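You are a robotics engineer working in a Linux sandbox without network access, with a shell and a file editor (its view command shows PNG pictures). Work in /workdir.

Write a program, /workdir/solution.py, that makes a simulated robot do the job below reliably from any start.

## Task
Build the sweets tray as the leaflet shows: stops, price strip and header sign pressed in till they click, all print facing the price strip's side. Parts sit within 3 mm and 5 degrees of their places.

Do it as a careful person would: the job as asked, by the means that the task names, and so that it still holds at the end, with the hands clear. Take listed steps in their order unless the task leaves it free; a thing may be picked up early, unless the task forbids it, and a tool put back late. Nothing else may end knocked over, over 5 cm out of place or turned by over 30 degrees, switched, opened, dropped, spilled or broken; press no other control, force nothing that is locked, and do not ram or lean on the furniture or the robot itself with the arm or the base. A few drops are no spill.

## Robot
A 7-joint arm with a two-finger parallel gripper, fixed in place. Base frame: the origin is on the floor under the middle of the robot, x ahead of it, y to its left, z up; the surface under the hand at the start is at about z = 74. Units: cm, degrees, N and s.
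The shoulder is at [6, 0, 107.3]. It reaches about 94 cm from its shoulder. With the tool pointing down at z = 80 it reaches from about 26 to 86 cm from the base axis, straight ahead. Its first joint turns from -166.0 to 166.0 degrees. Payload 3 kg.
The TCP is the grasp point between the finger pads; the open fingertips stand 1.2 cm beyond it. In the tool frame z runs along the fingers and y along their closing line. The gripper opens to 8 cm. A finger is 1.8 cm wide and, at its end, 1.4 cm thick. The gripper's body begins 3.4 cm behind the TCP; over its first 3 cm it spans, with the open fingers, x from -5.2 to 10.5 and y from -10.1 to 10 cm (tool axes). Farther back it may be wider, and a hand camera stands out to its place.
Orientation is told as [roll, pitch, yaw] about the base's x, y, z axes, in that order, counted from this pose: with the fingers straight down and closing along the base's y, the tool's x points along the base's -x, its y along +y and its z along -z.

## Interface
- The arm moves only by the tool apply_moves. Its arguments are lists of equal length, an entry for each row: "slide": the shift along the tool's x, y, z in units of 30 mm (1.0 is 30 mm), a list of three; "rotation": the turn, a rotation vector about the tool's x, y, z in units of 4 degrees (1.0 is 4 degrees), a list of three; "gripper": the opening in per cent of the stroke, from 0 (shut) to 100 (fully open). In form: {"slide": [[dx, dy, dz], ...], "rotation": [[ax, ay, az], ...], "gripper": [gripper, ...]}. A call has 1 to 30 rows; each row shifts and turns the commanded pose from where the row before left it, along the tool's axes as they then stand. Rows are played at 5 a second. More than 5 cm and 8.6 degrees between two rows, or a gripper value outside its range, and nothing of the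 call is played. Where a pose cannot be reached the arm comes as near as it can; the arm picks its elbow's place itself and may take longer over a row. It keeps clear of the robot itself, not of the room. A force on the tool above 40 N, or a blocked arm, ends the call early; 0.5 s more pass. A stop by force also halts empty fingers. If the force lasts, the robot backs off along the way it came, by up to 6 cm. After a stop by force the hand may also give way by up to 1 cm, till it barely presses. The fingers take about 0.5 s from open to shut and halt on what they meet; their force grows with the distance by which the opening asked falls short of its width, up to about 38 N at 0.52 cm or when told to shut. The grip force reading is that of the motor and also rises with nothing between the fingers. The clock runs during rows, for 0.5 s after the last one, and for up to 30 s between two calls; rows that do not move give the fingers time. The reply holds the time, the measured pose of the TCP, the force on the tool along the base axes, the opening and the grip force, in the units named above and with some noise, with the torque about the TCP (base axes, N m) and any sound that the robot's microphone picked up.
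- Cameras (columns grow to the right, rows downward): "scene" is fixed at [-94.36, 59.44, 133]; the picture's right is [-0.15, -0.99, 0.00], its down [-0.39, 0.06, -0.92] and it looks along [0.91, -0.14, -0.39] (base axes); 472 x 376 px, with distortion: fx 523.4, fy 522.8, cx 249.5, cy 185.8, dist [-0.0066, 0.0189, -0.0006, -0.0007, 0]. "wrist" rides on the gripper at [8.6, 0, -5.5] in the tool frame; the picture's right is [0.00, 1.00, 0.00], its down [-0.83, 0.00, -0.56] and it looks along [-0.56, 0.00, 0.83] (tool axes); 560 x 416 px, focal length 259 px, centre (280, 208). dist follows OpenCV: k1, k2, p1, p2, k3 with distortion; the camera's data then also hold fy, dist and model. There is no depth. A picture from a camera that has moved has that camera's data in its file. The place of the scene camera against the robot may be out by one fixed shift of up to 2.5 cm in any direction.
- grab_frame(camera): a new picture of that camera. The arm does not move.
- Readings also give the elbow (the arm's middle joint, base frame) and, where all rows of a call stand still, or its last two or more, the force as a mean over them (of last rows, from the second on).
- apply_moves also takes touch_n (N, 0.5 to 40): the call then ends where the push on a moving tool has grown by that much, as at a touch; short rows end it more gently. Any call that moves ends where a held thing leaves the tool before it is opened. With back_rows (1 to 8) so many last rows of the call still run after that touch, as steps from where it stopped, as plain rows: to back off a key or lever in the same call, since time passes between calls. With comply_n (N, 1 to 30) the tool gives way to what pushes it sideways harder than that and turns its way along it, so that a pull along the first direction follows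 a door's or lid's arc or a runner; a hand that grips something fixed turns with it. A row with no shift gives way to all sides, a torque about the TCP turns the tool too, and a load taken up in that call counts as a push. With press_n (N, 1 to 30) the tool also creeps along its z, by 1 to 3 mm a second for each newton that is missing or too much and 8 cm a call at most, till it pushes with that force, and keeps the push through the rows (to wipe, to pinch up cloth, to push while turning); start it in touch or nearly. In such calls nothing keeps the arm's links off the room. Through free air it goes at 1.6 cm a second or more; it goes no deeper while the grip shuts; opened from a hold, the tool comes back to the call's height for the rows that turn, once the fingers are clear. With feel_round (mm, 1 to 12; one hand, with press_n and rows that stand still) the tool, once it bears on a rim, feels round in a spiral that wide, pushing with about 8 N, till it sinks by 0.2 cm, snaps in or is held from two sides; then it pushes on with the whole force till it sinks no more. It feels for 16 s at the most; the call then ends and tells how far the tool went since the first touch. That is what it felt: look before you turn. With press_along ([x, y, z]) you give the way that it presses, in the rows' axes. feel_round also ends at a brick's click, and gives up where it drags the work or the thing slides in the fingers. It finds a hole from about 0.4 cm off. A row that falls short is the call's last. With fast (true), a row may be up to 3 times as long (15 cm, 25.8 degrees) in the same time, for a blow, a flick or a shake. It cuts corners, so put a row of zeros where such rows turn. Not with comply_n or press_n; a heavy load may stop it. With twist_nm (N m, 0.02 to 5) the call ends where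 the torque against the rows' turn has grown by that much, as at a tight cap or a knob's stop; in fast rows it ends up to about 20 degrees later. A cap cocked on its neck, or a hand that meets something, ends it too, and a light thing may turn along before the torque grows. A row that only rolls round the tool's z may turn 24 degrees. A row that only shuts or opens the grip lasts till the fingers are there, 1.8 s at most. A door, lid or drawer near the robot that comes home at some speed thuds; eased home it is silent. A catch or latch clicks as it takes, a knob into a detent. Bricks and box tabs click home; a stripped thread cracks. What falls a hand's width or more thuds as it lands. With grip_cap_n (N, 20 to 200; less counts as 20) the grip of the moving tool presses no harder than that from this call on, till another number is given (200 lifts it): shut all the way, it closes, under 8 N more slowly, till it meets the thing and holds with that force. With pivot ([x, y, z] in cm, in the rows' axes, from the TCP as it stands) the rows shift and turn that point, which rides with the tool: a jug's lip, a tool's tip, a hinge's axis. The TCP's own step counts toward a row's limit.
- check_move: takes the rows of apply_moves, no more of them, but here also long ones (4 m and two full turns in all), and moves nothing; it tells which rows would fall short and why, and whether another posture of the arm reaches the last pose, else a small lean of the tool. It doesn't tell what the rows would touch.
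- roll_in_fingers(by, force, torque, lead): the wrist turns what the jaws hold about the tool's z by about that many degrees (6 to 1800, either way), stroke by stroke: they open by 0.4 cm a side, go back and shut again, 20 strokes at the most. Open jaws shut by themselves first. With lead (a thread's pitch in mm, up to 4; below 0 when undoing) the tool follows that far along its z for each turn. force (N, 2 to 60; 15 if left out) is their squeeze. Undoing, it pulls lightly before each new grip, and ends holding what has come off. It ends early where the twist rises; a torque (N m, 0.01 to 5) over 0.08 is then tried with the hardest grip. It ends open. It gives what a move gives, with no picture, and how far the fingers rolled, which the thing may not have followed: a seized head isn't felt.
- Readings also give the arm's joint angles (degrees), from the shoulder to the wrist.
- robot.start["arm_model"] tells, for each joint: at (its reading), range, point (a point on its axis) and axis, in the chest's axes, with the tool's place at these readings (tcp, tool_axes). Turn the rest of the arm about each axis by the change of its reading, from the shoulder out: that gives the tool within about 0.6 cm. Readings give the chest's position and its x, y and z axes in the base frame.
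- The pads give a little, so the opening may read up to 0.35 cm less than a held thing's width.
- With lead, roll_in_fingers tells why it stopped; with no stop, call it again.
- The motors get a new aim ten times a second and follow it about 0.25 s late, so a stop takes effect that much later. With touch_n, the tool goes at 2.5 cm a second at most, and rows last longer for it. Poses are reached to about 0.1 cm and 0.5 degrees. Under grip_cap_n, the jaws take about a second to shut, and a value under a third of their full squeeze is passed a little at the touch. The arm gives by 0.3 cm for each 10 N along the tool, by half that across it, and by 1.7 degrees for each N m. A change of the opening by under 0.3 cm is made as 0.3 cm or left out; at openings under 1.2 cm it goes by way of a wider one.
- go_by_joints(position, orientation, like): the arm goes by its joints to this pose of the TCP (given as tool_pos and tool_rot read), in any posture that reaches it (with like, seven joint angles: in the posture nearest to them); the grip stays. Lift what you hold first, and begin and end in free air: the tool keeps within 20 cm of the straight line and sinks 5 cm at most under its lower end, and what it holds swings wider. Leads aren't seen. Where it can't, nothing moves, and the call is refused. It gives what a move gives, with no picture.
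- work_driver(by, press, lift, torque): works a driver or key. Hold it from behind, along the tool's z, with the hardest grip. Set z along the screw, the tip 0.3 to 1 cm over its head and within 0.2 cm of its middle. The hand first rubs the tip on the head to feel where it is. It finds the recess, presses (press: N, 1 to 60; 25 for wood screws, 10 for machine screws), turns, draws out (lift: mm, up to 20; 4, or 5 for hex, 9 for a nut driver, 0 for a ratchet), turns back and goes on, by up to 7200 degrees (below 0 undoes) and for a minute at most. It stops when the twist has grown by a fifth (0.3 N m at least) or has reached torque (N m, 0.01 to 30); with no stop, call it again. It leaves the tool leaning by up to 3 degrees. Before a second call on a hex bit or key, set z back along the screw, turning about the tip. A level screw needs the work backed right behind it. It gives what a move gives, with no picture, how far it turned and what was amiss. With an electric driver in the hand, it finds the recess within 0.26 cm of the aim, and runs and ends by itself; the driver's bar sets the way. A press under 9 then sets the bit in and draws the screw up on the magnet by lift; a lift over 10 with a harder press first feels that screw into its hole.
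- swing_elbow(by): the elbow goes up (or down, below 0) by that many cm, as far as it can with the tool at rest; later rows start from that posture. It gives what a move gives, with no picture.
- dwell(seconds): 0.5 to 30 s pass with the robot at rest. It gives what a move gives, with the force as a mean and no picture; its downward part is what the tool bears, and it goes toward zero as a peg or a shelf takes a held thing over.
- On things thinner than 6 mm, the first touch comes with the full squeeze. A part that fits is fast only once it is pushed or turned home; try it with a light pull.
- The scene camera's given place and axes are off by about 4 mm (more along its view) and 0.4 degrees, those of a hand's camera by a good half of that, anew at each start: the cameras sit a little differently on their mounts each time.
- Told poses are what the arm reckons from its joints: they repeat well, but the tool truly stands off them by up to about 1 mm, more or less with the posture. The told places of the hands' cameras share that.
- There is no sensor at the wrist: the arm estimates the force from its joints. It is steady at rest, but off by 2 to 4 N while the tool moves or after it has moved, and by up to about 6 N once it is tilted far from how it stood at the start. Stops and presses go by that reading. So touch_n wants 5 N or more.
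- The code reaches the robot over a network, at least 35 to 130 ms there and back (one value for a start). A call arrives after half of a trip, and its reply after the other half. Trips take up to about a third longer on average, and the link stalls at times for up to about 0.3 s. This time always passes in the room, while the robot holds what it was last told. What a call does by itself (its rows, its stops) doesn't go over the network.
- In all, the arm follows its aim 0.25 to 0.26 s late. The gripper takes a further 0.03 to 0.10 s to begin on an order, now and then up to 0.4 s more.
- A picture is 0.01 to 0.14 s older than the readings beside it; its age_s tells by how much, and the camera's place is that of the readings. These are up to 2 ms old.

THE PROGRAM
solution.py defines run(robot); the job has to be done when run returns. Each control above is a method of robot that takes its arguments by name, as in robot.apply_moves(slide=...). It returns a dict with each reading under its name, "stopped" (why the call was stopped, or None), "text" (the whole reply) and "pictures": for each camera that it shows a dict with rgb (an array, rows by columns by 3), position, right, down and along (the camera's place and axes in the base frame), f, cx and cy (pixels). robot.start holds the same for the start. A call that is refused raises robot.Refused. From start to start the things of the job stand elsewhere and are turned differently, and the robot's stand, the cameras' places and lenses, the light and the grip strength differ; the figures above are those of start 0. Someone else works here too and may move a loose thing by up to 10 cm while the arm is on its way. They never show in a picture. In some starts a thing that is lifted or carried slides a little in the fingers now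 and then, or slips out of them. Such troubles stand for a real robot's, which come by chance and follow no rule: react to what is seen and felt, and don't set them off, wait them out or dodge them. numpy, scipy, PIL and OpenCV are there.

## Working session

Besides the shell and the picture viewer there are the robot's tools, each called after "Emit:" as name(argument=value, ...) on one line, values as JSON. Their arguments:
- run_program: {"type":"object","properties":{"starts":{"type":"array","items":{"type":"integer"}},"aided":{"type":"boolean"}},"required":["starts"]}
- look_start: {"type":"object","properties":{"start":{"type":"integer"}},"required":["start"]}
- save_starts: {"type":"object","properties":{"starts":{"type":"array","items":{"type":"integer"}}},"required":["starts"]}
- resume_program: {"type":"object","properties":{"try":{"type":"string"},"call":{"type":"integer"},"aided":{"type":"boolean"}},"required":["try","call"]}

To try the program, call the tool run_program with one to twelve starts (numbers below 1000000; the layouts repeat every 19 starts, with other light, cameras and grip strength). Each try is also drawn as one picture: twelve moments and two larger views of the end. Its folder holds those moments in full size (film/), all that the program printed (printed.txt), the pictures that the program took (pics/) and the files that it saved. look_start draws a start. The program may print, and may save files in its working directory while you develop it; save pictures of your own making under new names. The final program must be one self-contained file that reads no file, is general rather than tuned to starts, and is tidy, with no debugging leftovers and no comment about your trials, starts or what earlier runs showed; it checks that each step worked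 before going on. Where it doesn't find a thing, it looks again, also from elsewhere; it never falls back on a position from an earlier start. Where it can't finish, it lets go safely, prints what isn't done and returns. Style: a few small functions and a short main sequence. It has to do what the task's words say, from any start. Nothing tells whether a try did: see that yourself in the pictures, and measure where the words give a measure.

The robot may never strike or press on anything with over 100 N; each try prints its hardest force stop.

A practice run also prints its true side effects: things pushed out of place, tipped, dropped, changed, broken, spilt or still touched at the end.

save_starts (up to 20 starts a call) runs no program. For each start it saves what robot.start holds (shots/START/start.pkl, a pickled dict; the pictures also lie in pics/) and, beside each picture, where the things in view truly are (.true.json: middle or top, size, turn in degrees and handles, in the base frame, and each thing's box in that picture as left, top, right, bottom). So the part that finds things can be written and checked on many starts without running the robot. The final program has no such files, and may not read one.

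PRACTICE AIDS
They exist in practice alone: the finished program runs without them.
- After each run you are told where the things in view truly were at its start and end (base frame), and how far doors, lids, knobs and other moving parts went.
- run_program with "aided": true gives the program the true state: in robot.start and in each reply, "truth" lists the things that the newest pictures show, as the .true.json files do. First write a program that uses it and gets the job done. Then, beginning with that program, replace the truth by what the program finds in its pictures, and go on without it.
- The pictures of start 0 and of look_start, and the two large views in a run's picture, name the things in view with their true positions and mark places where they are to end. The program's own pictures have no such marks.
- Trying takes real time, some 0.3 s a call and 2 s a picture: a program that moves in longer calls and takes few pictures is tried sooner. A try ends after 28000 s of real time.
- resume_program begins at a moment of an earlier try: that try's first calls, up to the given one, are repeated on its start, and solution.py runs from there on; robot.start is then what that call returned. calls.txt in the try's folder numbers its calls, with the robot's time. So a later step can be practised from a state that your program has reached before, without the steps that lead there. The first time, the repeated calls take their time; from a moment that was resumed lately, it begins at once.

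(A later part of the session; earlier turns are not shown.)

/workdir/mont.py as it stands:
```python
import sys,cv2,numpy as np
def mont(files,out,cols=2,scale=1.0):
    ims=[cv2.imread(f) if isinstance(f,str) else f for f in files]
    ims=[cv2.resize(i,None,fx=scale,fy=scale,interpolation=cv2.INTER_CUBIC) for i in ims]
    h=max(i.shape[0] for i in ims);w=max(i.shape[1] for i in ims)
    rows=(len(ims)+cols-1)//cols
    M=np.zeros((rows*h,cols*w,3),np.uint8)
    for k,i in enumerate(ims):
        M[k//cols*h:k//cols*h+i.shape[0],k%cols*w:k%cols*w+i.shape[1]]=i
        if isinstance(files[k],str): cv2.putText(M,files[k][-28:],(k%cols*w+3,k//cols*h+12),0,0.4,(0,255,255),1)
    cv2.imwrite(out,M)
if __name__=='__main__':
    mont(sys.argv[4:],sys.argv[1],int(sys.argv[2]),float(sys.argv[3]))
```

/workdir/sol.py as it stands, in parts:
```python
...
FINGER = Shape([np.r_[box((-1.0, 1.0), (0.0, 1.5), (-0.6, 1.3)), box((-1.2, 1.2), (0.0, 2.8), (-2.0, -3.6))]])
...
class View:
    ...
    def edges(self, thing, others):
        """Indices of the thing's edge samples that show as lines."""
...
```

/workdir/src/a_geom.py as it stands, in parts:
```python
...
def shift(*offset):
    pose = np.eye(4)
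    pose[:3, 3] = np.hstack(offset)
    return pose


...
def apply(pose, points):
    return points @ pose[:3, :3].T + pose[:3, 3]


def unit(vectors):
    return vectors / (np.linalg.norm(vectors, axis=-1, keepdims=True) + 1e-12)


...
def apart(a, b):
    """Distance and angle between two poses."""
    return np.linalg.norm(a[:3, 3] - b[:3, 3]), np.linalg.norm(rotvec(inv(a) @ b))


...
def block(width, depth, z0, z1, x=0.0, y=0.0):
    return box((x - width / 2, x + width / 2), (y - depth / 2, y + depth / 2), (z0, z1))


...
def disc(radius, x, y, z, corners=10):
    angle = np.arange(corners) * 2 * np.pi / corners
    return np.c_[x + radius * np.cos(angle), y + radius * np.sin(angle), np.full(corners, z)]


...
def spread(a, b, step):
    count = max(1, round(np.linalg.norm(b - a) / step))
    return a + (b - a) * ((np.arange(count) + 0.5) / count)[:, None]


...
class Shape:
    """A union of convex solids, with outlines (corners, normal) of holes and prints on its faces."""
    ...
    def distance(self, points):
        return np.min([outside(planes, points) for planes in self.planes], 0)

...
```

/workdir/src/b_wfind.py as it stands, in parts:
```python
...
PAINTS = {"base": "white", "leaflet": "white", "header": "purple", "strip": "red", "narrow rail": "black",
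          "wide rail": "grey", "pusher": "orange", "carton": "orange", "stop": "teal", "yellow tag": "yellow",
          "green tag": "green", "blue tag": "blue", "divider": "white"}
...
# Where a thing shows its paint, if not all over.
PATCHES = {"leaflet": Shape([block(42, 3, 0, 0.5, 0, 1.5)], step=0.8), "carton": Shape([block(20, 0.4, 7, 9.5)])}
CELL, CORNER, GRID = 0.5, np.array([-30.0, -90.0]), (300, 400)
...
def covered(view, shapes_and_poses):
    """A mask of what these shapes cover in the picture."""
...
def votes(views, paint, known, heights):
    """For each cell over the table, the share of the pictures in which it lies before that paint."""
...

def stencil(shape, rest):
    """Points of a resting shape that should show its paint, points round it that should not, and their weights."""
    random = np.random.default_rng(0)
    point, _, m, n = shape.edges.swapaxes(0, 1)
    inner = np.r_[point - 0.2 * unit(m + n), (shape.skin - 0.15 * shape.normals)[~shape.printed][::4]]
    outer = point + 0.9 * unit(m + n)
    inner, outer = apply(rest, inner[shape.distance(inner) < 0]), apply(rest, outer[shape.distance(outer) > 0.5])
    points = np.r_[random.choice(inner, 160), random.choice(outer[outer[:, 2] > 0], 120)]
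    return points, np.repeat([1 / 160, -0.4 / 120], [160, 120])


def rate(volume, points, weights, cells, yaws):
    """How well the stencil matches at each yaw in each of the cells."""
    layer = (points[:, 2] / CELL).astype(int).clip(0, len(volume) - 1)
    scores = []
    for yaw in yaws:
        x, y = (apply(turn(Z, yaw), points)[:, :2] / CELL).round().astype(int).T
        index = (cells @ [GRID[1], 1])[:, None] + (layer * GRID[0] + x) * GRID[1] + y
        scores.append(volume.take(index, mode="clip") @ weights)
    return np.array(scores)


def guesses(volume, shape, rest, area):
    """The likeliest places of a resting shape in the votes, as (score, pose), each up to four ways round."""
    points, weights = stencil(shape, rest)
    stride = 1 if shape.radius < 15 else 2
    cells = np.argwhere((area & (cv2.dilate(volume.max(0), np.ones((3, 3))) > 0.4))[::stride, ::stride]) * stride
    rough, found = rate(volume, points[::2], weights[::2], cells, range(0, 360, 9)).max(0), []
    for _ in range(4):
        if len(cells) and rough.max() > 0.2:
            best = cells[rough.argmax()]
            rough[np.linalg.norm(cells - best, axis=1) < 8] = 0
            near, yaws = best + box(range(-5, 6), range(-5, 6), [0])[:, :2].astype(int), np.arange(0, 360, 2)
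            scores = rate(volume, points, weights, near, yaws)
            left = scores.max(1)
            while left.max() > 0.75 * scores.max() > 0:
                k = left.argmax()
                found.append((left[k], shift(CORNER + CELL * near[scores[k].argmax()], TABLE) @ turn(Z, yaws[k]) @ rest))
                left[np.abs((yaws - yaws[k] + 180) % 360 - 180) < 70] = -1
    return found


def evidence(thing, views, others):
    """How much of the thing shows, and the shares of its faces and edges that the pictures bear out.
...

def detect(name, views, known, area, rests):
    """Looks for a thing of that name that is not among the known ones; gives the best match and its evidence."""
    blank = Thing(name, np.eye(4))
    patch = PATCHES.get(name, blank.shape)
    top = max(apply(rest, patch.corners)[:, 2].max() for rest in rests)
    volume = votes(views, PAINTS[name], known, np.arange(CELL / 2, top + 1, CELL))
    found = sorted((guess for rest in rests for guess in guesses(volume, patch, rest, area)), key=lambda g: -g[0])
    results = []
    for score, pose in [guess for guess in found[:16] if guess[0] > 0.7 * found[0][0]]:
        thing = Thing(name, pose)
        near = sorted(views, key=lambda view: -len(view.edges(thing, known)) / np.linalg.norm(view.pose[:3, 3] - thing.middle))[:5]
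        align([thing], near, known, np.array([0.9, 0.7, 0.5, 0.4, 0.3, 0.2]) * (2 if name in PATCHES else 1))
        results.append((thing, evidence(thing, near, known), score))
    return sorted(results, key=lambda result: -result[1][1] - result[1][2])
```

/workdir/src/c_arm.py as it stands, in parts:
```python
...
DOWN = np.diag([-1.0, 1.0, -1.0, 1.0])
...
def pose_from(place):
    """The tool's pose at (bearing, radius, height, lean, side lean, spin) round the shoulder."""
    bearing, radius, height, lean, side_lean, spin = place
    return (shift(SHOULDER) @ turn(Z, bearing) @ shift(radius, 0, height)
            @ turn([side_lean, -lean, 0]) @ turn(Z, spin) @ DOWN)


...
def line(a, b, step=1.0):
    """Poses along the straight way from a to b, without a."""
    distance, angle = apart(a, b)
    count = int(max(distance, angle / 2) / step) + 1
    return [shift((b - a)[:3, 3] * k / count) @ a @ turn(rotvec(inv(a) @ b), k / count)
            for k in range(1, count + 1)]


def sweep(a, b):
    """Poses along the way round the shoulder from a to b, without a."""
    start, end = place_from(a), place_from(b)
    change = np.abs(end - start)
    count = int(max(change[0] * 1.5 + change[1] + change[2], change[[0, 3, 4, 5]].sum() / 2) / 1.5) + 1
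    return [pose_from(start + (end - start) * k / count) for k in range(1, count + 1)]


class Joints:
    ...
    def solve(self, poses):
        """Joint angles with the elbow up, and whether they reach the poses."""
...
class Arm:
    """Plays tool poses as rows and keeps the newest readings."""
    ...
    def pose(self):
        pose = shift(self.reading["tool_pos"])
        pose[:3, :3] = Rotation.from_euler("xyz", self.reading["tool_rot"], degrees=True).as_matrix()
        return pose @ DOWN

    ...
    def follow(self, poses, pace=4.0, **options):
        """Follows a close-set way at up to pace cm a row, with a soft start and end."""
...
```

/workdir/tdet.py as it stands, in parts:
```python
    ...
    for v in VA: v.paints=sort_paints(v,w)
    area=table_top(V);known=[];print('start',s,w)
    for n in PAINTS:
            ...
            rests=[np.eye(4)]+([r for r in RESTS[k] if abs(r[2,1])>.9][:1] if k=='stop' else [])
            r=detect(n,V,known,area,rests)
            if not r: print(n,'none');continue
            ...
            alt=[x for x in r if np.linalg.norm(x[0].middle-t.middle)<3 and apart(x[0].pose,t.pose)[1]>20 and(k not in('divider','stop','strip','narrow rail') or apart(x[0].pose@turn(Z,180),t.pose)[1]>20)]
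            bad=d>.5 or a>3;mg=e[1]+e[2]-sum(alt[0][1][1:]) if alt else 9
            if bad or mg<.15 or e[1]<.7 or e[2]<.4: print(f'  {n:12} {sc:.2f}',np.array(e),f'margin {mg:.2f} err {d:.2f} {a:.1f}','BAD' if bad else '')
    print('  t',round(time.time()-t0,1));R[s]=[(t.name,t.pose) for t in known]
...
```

View /workdir/v/a.png

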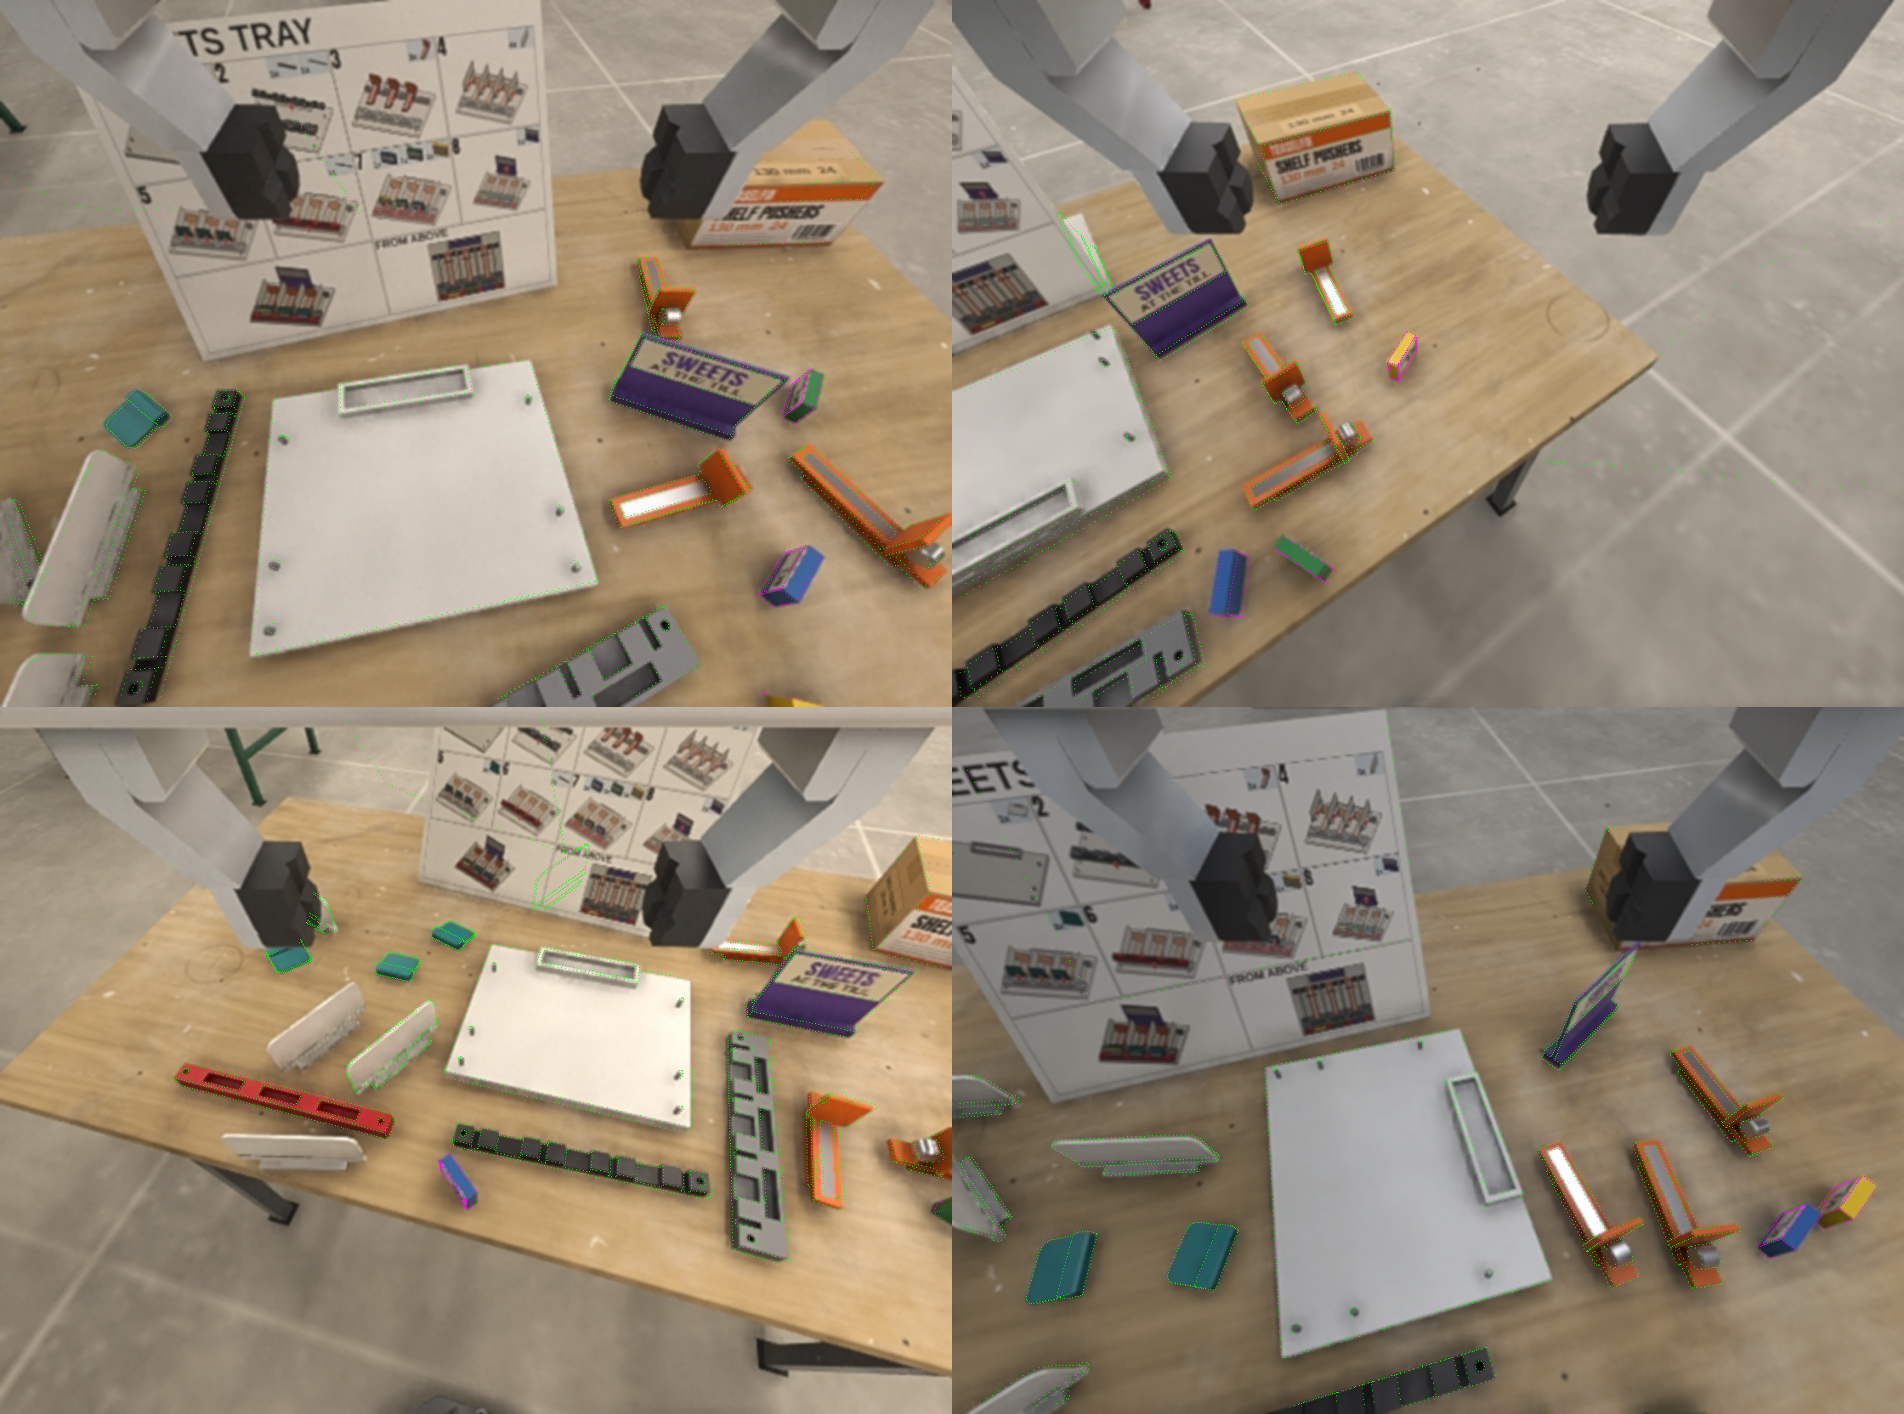

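```bash
cd /workdir && python - <<'E'
s=open('src/b_wfind.py').read()
s=s.replace("def stencil(shape, rest):","def stencil(shape, rest):")
s=s.replace("np.repeat([1 / 160, -0.4 / 120], [160, 120])","np.repeat([1 / 160, -(0.4 if shape.radius < 15 else 0.9) / 120], [160, 120])")
s=s.replace("Shape([block(42, 3, 0, 0.5, 0, 1.5)], step=0.8)","Shape([block(42, 4, -1, 0.2, 0, 2)], step=0.8)")
s=s.replace("outer[outer[:, 2] > 0]","outer[outer[:, 2] > 0]")
a=s.index('def detect')
s=s[:a]+'''def stands_out(thing, views, others):
    """The share of the pixels round the thing that are not of its paint."""
    rim = []
    for view in views:
        inner = cv2.dilate(covered(view, [(thing.shape, thing.pose)]).astype(np.uint8), np.ones((3, 3)))
        busy = covered(view, [(FINGER, pose) for pose in view.fingers] + [(t.shape, t.pose) for t in others])
        rim.append(~view.paints[PAINTS[thing.name]][(cv2.dilate(inner, np.ones((7, 7))) > inner) & ~busy])
    return np.concatenate(rim + [[False]]).mean()


'''+s[a:]
s=s.replace("results.append((thing, evidence(thing, near, known), score))","results.append((thing, evidence(thing, near, known) + (stands_out(thing, near, known),), score))")
s=s.replace("-result[1][1] - result[1][2])","-sum(result[1][1:]))")
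s=s.replace('Shape([block(42, 4, -1, 0.2, 0, 2)], step=0.8)','Shape([block(42, 4, 0, 0.4, 0, 2)], step=0.8)')
s=s.replace("    outer = point + 0.9 * unit(m + n)\n","    outer = point + 0.9 * unit(m + n)\n")
s=s.replace("np.arange(CELL / 2, top + 1, CELL))","np.arange(CELL / 2, top + (0 if name in PATCHES else 1), CELL))")
s=s.replace("outer[shape.distance(outer) > 0.5])","outer[shape.distance(outer) > 0.5])")
open('src/b_wfind.py','w').write(s)
s=open('tdet.py').read()
s=s.replace("mg=e[1]+e[2]-sum","mg=sum(e[1:])-sum").replace("bad=d>.5 or a>3","bad=d>.7 or a>5").replace("e[1]<.7 or e[2]<.4","(e[1]<.7 and n!='carton') or e[2]<.4 or e[3]<.7")
open('tdet.py','w').write(s)
E
python tdet.py 13 0 3 15 > /tmp/a & python tdet.py 7 8 11; wait; cat /tmp/a
```

```text
start 7 [ 0.16 -0.29  4.79]
base none
  leaflet      0.43 [0.61 0.97 0.2  0.83] margin 9.00 err 0.00 0.0 
  divider      0.67 [2.41 0.96 0.31 0.51] margin 9.00 err 21.77 13.9 BAD
  divider      0.58 [2.39 0.72 0.41 0.54] margin 0.41 err 20.35 63.8 BAD
  t 19.4
start 8 [ 0.18 -0.29  4.67]
base none
  leaflet      0.42 [0.8  0.98 0.07 0.55] margin 9.00 err 0.00 0.0 
  divider      0.61 [2.23 0.96 0.32 0.52] margin 9.00 err 30.76 73.4 BAD
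  divider      0.49 [2.37 0.66 0.25 0.62] margin 9.00 err 38.57 71.9 BAD
  t 21.1
start 11 [ 0.17 -0.29  4.69]
  base         0.35 [2.83 0.98 0.39 0.95] margin 9.00 err 0.23 179.9 BAD
  leaflet      0.42 [0.6  0.93 0.2  0.85] margin 9.00 err 0.00 0.0 
  t 21.2
start 13 [ 0.17 -0.3   4.92]
  base         0.33 [2.87 0.99 0.39 0.92] margin 9.00 err 0.09 179.8 BAD
  leaflet      0.44 [0.96 0.98 0.15 0.57] margin 9.00 err 0.00 0.0 
  blue tag     0.64 [2.44 0.71 0.35 1.  ] margin 0.29 err 0.17 0.6 
  t 19.6
start 0 [ 0.15 -0.26  4.91]
  leaflet      0.40 [0.64 0.99 0.08 0.57] margin 9.00 err 0.00 0.0 
  stop         0.60 [1.8  0.84 0.51 1.  ] margin 0.14 err 0.46 1.6 
  blue tag     0.61 [1.98 0.73 0.3  1.  ] margin 0.32 err 0.26 2.7 
  divider      0.61 [2.42 0.96 0.31 0.45] margin 9.00 err 41.57 5.2 BAD
  t 20.7
start 3 [ 0.18 -0.32  5.01]
  leaflet      0.42 [0.74 0.98 0.13 0.57] margin 9.00 err 0.00 0.0 
  divider      0.59 [2.1  0.8  0.35 0.62] margin 9.00 err 23.75 5.4 BAD
  divider      0.60 [2.19 0.99 0.32 0.44] margin 0.33 err 35.39 68.0 BAD
  t 21.5
start 15 [ 0.14 -0.23  4.71]
base none
leaflet none
  divider      0.61 [2.48 0.95 0.2  0.37] margin 0.30 err 25.94 21.8 BAD
  divider      0.63 [2.41 0.95 0.2  0.42] margin 0.36 err 17.03 75.2 BAD
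  t 16.9
```

```bash
cd /workdir && python - <<'E'
s=open('src/b_wfind.py').read()
a=s.index('def stencil');b=s.index('def rate')
s=s[:a]+'''def stencil(shape, rest):
    """Points of a resting shape that should show its paint, points round it that should not, and their weights.

    The points round it lie below the table: they are looked up in a last layer, the least vote of each column.
    """
    random = np.random.default_rng(0)
    point, _, m, n = shape.edges.swapaxes(0, 1)
    inner = np.r_[point - 0.2 * unit(m + n), (shape.skin - 0.15 * shape.normals)[~shape.printed][::4]]
    inner = random.choice(apply(rest, inner[shape.distance(inner) < 0]), 160)
    wide = (apply(rest, shape.corners)[:, None] * [1, 1, 0] + disc(1.0, 0, 0, -CELL, 8)).reshape(-1, 3)
    ring = wide[ConvexHull(wide[:, :2]).vertices]
    outer = np.concatenate([spread(a, b, 0.3) for a, b in zip(ring, np.roll(ring, 1, 0))])
    return np.r_[inner, random.choice(outer, 100)], np.repeat([1 / 160, -0.7 / 100], [160, 100])


'''+s[b:]
s=s.replace("layer = (points[:, 2] / CELL).astype(int).clip(0, len(volume) - 1)","layer = np.floor(points[:, 2] / CELL).astype(int) % len(volume)")
s=s.replace("    volume = votes(views, PAINTS[name], known, np.arange(CELL / 2, top + (0 if name in PATCHES else 1), CELL))\n","    volume = votes(views, PAINTS[name], known, np.arange(CELL / 2, top + 1, CELL))\n    volume = np.concatenate([volume * area, volume.min(0, keepdims=True)])\n")
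s=s.replace("Shape([block(42, 4, 0, 0.4, 0, 2)], step=0.8)","Shape([block(42, 2, 0, 0.5, 0, 1.3)], step=0.8)")
s=s.replace("def guesses(volume, shape, rest, area):","def guesses(volume, shape, rest):").replace("guesses(volume, patch, rest, area)","guesses(volume, patch, rest)")
s=s.replace("np.argwhere((area & (cv2.dilate(volume.max(0), np.ones((3, 3))) > 0.4))[::stride, ::stride])","np.argwhere(cv2.dilate(volume[:-1].max(0), np.ones((3, 3)))[::stride, ::stride] > 0.4)")
s=s.replace("if guess[0] > 0.7 * found[0][0]","if guess[0] > 0.75 * found[0][0]")
open('src/b_wfind.py','w').write(s)
s=open('tdet.py').read()
s=s.replace("known=[];","known=[];gx,gy=np.indices(GRID)*CELL+CORNER[:,None,None];near=area&(np.hypot(gx-6,gy)<100);").replace("detect(n,V,known,area,rests)","detect(n,V,known,area if n=='carton' else near,rests)")
open('tdet.py','w').write(s)
E
export OMP_NUM_THREADS=1 OPENBLAS_NUM_THREADS=1; python tdet.py 13 0 3 15 > /tmp/a & python tdet.py 7 8 11; wait; cat /tmp/a
```

```text
start 7 [ 0.16 -0.29  4.79]
  t 16.6
start 8 [ 0.18 -0.29  4.67]
  leaflet      0.62 [1.63 0.85 0.44 0.66] margin 9.00 err 0.00 0.0 
  t 16.1
start 11 [ 0.17 -0.29  4.69]
  t 15.7
start 13 [ 0.17 -0.3   4.92]
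  blue tag     0.69 [2.44 0.71 0.36 1.  ] margin 0.29 err 0.17 0.6 
  t 15.9
start 0 [ 0.15 -0.26  4.91]
  leaflet      0.58 [1.47 0.81 0.71 0.67] margin 9.00 err 0.00 0.0 
  stop         0.70 [1.8  0.84 0.51 1.  ] margin 0.12 err 0.46 1.6 
  blue tag     0.65 [1.98 0.72 0.3  1.  ] margin 0.31 err 0.26 2.7 
  t 15.4
start 3 [ 0.18 -0.32  5.01]
  t 15.5
start 15 [ 0.14 -0.23  4.71]
  leaflet      0.53 [1.32 0.88 0.64 0.68] margin 9.00 err 0.00 0.0 
  t 13.9
```

```bash
cd /workdir && cat > dev_probe.py <<'E'

def run(robot):
    arm=Arm(robot)
    def reset():
        p=arm.pose;q=arm.joints.solve(p[None])[0][0];t=arm.reading['t']
        arm.reading=robot.go_by_joints(position=p[:3,3].tolist(),orientation=Rotation.from_matrix((p@DOWN)[:3,:3]).as_euler('xyz',degrees=True).tolist(),like=q.tolist())
        print('reset',np.round(apart(p,arm.pose),2),round(arm.reading['t']-t,1),q.round(),arm.reading['joint angles'])
    arm.follow(sweep(arm.pose,pose_from([45,60,102,0,0,0])));reset()
    arm.follow(sweep(arm.pose,pose_from([3,63,95,0,0,0])));reset()
    for spin,sl,op,z0 in [(0,0,8,77),(0,0,0,77),(0,20,8,79),(0,35,8,80),(0,55,8,84),(90,0,5,77),(90,25,5,78),(90,40,5,78),(90,50,5,79),(90,62,5,80),(90,75,5,82),(-90,0,5,77),(-90,25,5,78),(-90,35,5,79),(-90,45,5,80),(-90,60,5,83),(-90,75,5,86)]:
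        hi=pose_from([3,63,92,0,sl,spin]);arm.opening=op
        arm.follow(sweep(arm.pose,hi))
        arm.follow(line(arm.pose,shift(0,0,z0-92)@hi))
        s=arm.follow(line(arm.pose,shift(0,0,74.3-92)@hi),pace=.2,touch_n=5)
        r=arm.reading;print(spin,sl,op,'h %.2f'%(arm.pose[2,3]-74),'up in tool',arm.pose[2,:3].round(3),r['contact_force'],r['moment'],r['joint angles'],s)
        if sl==0 and op==0: print(r['text'])
        arm.follow(line(arm.pose,hi))
E
cat src/a_geom.py src/c_arm.py dev_probe.py > solution.py; python -c "
from solution import *
print(pose_from([3,63,92,0,45,90]).round(2))"
```

```text
[[ 4.000e-02 -1.000e+00 -4.000e-02  6.891e+01]
 [-7.100e-01 -5.000e-02  7.100e-01  3.300e+00]
 [-7.100e-01  0.000e+00 -7.100e-01  9.200e+01]
 [ 0.000e+00  0.000e+00  0.000e+00  1.000e+00]]
```

Emit:
run_program(starts=[0])

```text
start 0: the program ran to its end; ended at 190 s after 75 calls; force stops 0; side effects: none; picture: runs/008_start0/film.png
truly, at the start (base frame, cm): display tray base middle [41.5, 49.9, 75.5], turned 135.0 degrees; narrow notched rail middle [28.2, 37.3, 74.8], turned -41.0 degrees; wide notched rail middle [22.8, 33.6, 74.8], turned 131.0 degrees; lane divider middle [26.6, 60.2, 77.1], turned -39.0 degrees; lane divider middle [29.0, 71.4, 77.1], turned -38.0 degrees; lane divider middle [14.0, 62.2, 77.1], turned 126.0 degrees; lane divider middle [21.7, 75.4, 77.1], turned 111.0 degrees; spring pusher middle [46.7, 18.9, 76.9], turned -137.0 degrees; price tag middle [60.3, 12.3, 75.8], turned -18.0 degrees; spring pusher middle [55.8, 25.9, 76.9], turned 139.0 degrees; price tag middle [38.1, 16.5, 75.8], turned 70.0 degrees; spring pusher middle [70.1, 24.6, 76.9], turned -54.0 degrees; price tag middle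 [35.2, 22.0, 75.8], turned -164.0 degrees; front stop middle [11.3, 78.8, 74.5], turned -134.0 degrees; front stop middle [14.9, 51.0, 74.5], turned -176.0 degrees; front stop middle [8.3, 66.1, 74.5], turned 57.0 degrees
truly, at the end (base frame, cm): display tray base middle [41.5, 49.9, 75.5], turned 135.0 degrees; narrow notched rail middle [28.2, 37.3, 74.8], turned -41.0 degrees; wide notched rail middle [22.8, 33.6, 74.8], turned 131.0 degrees; lane divider middle [26.6, 60.2, 77.1], turned -39.0 degrees; lane divider middle [29.0, 71.4, 77.1], turned -38.0 degrees; lane divider middle [14.0, 62.2, 77.1], turned 126.0 degrees; lane divider middle [21.7, 75.4, 77.1], turned 111.0 degrees; spring pusher middle [46.7, 18.9, 76.9], turned -137.0 degrees; price tag middle [60.3, 12.3, 75.8], turned -18.0 degrees; spring pusher middle [55.8, 25.9, 76.9], turned 139.0 degrees; price tag middle [38.1, 16.5, 75.8], turned 70.0 degrees; spring pusher middle [70.1, 24.6, 76.9], turned -54.0 degrees; price tag middle [35.2, 22.0, 75.8], turned -164.0 degrees; front stop middle [11.3, 78.8, 74.5], turned -134.0 degrees; front stop middle [14.9, 51.0, 74.5], turned -176.0 degrees; front stop middle [8.3, 66.1, 74.5], turned 57.0 degrees
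5  0.002 -0.644] [-2.3, 1.8, 0.6] [-0.07, -0.25, -0.26] [-34.6, 53.0, 30.9, 97.9, 30.3, 52.3, -127.2] stopped in row 7: the force on the tool changed by as much as was asked; the commanded pose now lies on the row's line, as far along as the tool got
90 62 5 h 6.21 up in tool [-0.873 -0.003 -0.488] [-1.4, 3.5, 1.8] [-0.12, -0.27, -0.25] [-38.9, 55.7, 33.9, 95.4, 35.0, 60.2, -130.8] stopped in row 4: the force on the tool changed by as much as was asked; the commanded pose now lies on the row's line, as far along as the tool got
90 75 5 h 8.43 up in tool [-0.955  0.    -0.296] [-1.2, 3.8, 2.1] [-0.14, -0.09, -0.18] [-42.7, 59.6, 36.9, 92.3, 39.3, 68.8, -132.6] stopped in row 4: the force on the tool changed by as much as was asked; the commanded pose now lies on the row's line, as far along as the tool got
-90 0 5 h 1.23 up in tool [ 0.002  0.002 -1.   ] [-0.6, 1.1, 0.2] [-0.14, -0.02, 0.15] [8.2, 43.1, -5.2, 106.5, 7.1, 30.6, 85.3] stopped in row 12: the force on the tool changed by as much as was asked; the commanded pose now lies on the row's line, as far along as the tool got
-90 25 5 h 1.51 up in tool [ 0.426 -0.002 -0.905] [-2.7, 1.9, 1.1] [-0.17, -0.28, 0.1] [-4.6, 44.6, 3.7, 102.6, 35.7, 41.1, 56.2] stopped in row 15: the force on the tool changed by as much as was asked; the commanded pose now lies on the row's line, as far along as the tool got
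-90 35 5 h 1.55 up in tool [ 0.578  0.    -0.816] [-0.4, 1.2, 0.0] [0.0, -0.05, 0.11] [-8.7, 46.6, 5.4, 99.7, 43.6, 48.4, 48.4] stopped in row 21: the force on the tool changed by as much as was asked; the commanded pose now lies on the row's line, as far along as the tool got
-90 45 5 h 1.55 up in tool [ 0.707  0.    -0.707] [-0.5, 0.8, -0.5] [0.15, -0.08, -0.04] [-12.4, 49.4, 6.6, 96.3, 49.2, 56.2, 43.2] stopped in row 25: the force on the tool changed by as much as was asked; the commanded pose now lies on the row's line, as far along as the tool got
-90 60 5 h 2.33 up in tool [ 0.867  0.003 -0.498] [-0.9, 3.1, -0.3] [-0.12, -0.19, -0.02] [-17.8, 54.4, 8.7, 90.8, 55.2, 69.2, 38.2] stopped in row 7: the force on the tool changed by as much as was asked; the commanded pose now lies on the row's line, as far along as the tool got
-90 75 5 h 3.90 up in tool [ 0.965 -0.002 -0.264] [-1.4, 3.3, 0.7] [-0.11, 0.14, -0.15] [-22.8, 59.6, 11.1, 85.5, 59.2, 81.8, 36.7] stopped in row 15: the force on the tool changed by as much as was asked; the commanded pose now lies on the row's line, as far along as the tool got
```

```bash
cd /workdir && cut -c1-150 runs/008_start0/printed.txt | head -32
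```

```text
reset [0.03 0.1 ] 0.9 [ 45.  12.   0. 111.   0.  57.  -0.] [40.0, 11.7, 5.2, 111.2, -1.1, 57.2, 0.7]
reset [0.06 0.1 ] 1.3 [  3.  22.  -0. 108.   0.  51.  -0.] [2.9, 21.6, 0.1, 107.7, -0.1, 50.9, 0.1]
0 0 8 h 1.25 up in tool [ 0.002  0.    -1.   ] [-0.3, 1.9, 0.8] [-0.22, -0.07, 0.09] [2.8, 43.1, 0.2, 106.2, -0.1, 30.9, 0.0] stopped in row 13: the f
0 0 0 h 1.22 up in tool [ 0.  0. -1.] [0.3, 0.5, -0.9] [0.09, -0.01, 0.2] [2.9, 43.0, 0.1, 106.4, -0.2, 30.6, 0.1] stopped in row 13: the force on the
t: 25.7
tool_pos: [68.95, 3.26, 75.22]
tool_rot: [0.0, 0.0, 3.0]
contact_force: [0.3, 0.5, -0.9]
moment: [0.09, -0.01, 0.2]
width: 0.0
grip_force: 25.6
joint angles: [2.9, 43.0, 0.1, 106.4, -0.2, 30.6, 0.1]
elbow: [33.51, 1.4, 124.81]
joints allow a turn about the tool's z of: [150.0, -240.0]
chest position: [0.02, 0.02, 107.29]
chest axes: [[1.0, 0.0, 0.0], [0.0, 1.0, 0.0], [0.0, 0.0, 1.0]]
stopped in row 13: the force on the tool changed by as much as was asked; the commanded pose now lies on the row's line, as far along as the tool got
0 20 8 h 3.02 up in tool [ 0.003  0.342 -0.94 ] [-2.5, 2.3, -0.1] [-0.14, -0.36, 0.0] [-8.7, 42.3, 9.0, 104.9, 23.1, 37.4, -23.8] stopped in row 13: t
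0 35 8 h 4.14 up in tool [ 0.002  0.572 -0.82 ] [-1.5, 2.2, -0.3] [-0.1, -0.3, -0.03] [-15.9, 43.9, 13.3, 102.0, 35.8, 46.8, -36.3] stopped in row 12:
0 55 8 h 5.82 up in tool [-0.002  0.82  -0.572] [-0.7, 2.3, -1.2] [0.05, -0.21, -0.1] [-23.9, 48.9, 16.8, 95.7, 46.4, 62.9, -45.8] stopped in row 25: 
90 0 5 h 1.22 up in tool [ 0.002  0.002 -1.   ] [-2.9, 0.7, 0.8] [0.07, -0.31, 0.08] [-6.7, 43.6, 9.6, 106.2, -12.9, 31.4, -81.9] stopped in row 13: t
90 25 5 h 1.54 up in tool [-0.424  0.003 -0.906] [-1.6, 1.3, 1.0] [-0.12, -0.21, 0.01] [-22.3, 47.2, 22.3, 104.0, 14.6, 36.3, -111.3] stopped in row 1
90 40 5 h 2.41 up in tool [-0.644 -0.004 -0.765] [-0.7, 2.5, 1.7] [-0.28, -0.19, -0.14] [-30.1, 50.9, 28.0, 100.5, 25.5, 44.7, -123.1] stopped in row 
90 50 5 h 4.16 up in tool [-0.765  0.002 -0.644] [-2.3, 1.8, 0.6] [-0.07, -0.25, -0.26] [-34.6, 53.0, 30.9, 97.9, 30.3, 52.3, -127.2] stopped in row 7
90 62 5 h 6.21 up in tool [-0.873 -0.003 -0.488] [-1.4, 3.5, 1.8] [-0.12, -0.27, -0.25] [-38.9, 55.7, 33.9, 95.4, 35.0, 60.2, -130.8] stopped in row 4
90 75 5 h 8.43 up in tool [-0.955  0.    -0.296] [-1.2, 3.8, 2.1] [-0.14, -0.09, -0.18] [-42.7, 59.6, 36.9, 92.3, 39.3, 68.8, -132.6] stopped in row 4
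-90 0 5 h 1.23 up in tool [ 0.002  0.002 -1.   ] [-0.6, 1.1, 0.2] [-0.14, -0.02, 0.15] [8.2, 43.1, -5.2, 106.5, 7.1, 30.6, 85.3] stopped in row 12: th
-90 25 5 h 1.51 up in tool [ 0.426 -0.002 -0.905] [-2.7, 1.9, 1.1] [-0.17, -0.28, 0.1] [-4.6, 44.6, 3.7, 102.6, 35.7, 41.1, 56.2] stopped in row 15: t
-90 35 5 h 1.55 up in tool [ 0.578  0.    -0.816] [-0.4, 1.2, 0.0] [0.0, -0.05, 0.11] [-8.7, 46.6, 5.4, 99.7, 43.6, 48.4, 48.4] stopped in row 21: the
-90 45 5 h 1.55 up in tool [ 0.707  0.    -0.707] [-0.5, 0.8, -0.5] [0.15, -0.08, -0.04] [-12.4, 49.4, 6.6, 96.3, 49.2, 56.2, 43.2] stopped in row 25:
-90 60 5 h 2.33 up in tool [ 0.867  0.003 -0.498] [-0.9, 3.1, -0.3] [-0.12, -0.19, -0.02] [-17.8, 54.4, 8.7, 90.8, 55.2, 69.2, 38.2] stopped in row 7:
-90 75 5 h 3.90 up in tool [ 0.965 -0.002 -0.264] [-1.4, 3.3, 0.7] [-0.11, 0.14, -0.15] [-22.8, 59.6, 11.1, 85.5, 59.2, 81.8, 36.7] stopped in row 15:
```

```bash
cd /workdir && ls runs/008_start0/film | tr '\n' ' '; python - <<'E'
import cv2,glob
from mont import mont
f=sorted(glob.glob('runs/008_start0/film/*'));print(cv2.imread(f[0]).shape)
mont([cv2.imread(x) for x in (f[2],f[4],f[6],f[9])],'v/a.png',2,1)
E
```

```text
00_0s.png 01_13s.png 02_32s.png 03_45s.png 04_56s.png 05_74s.png 06_88s.png 07_105s.png 08_118s.png 09_135s.png 10_170s.png 11_190s.png (400, 640, 3)
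```

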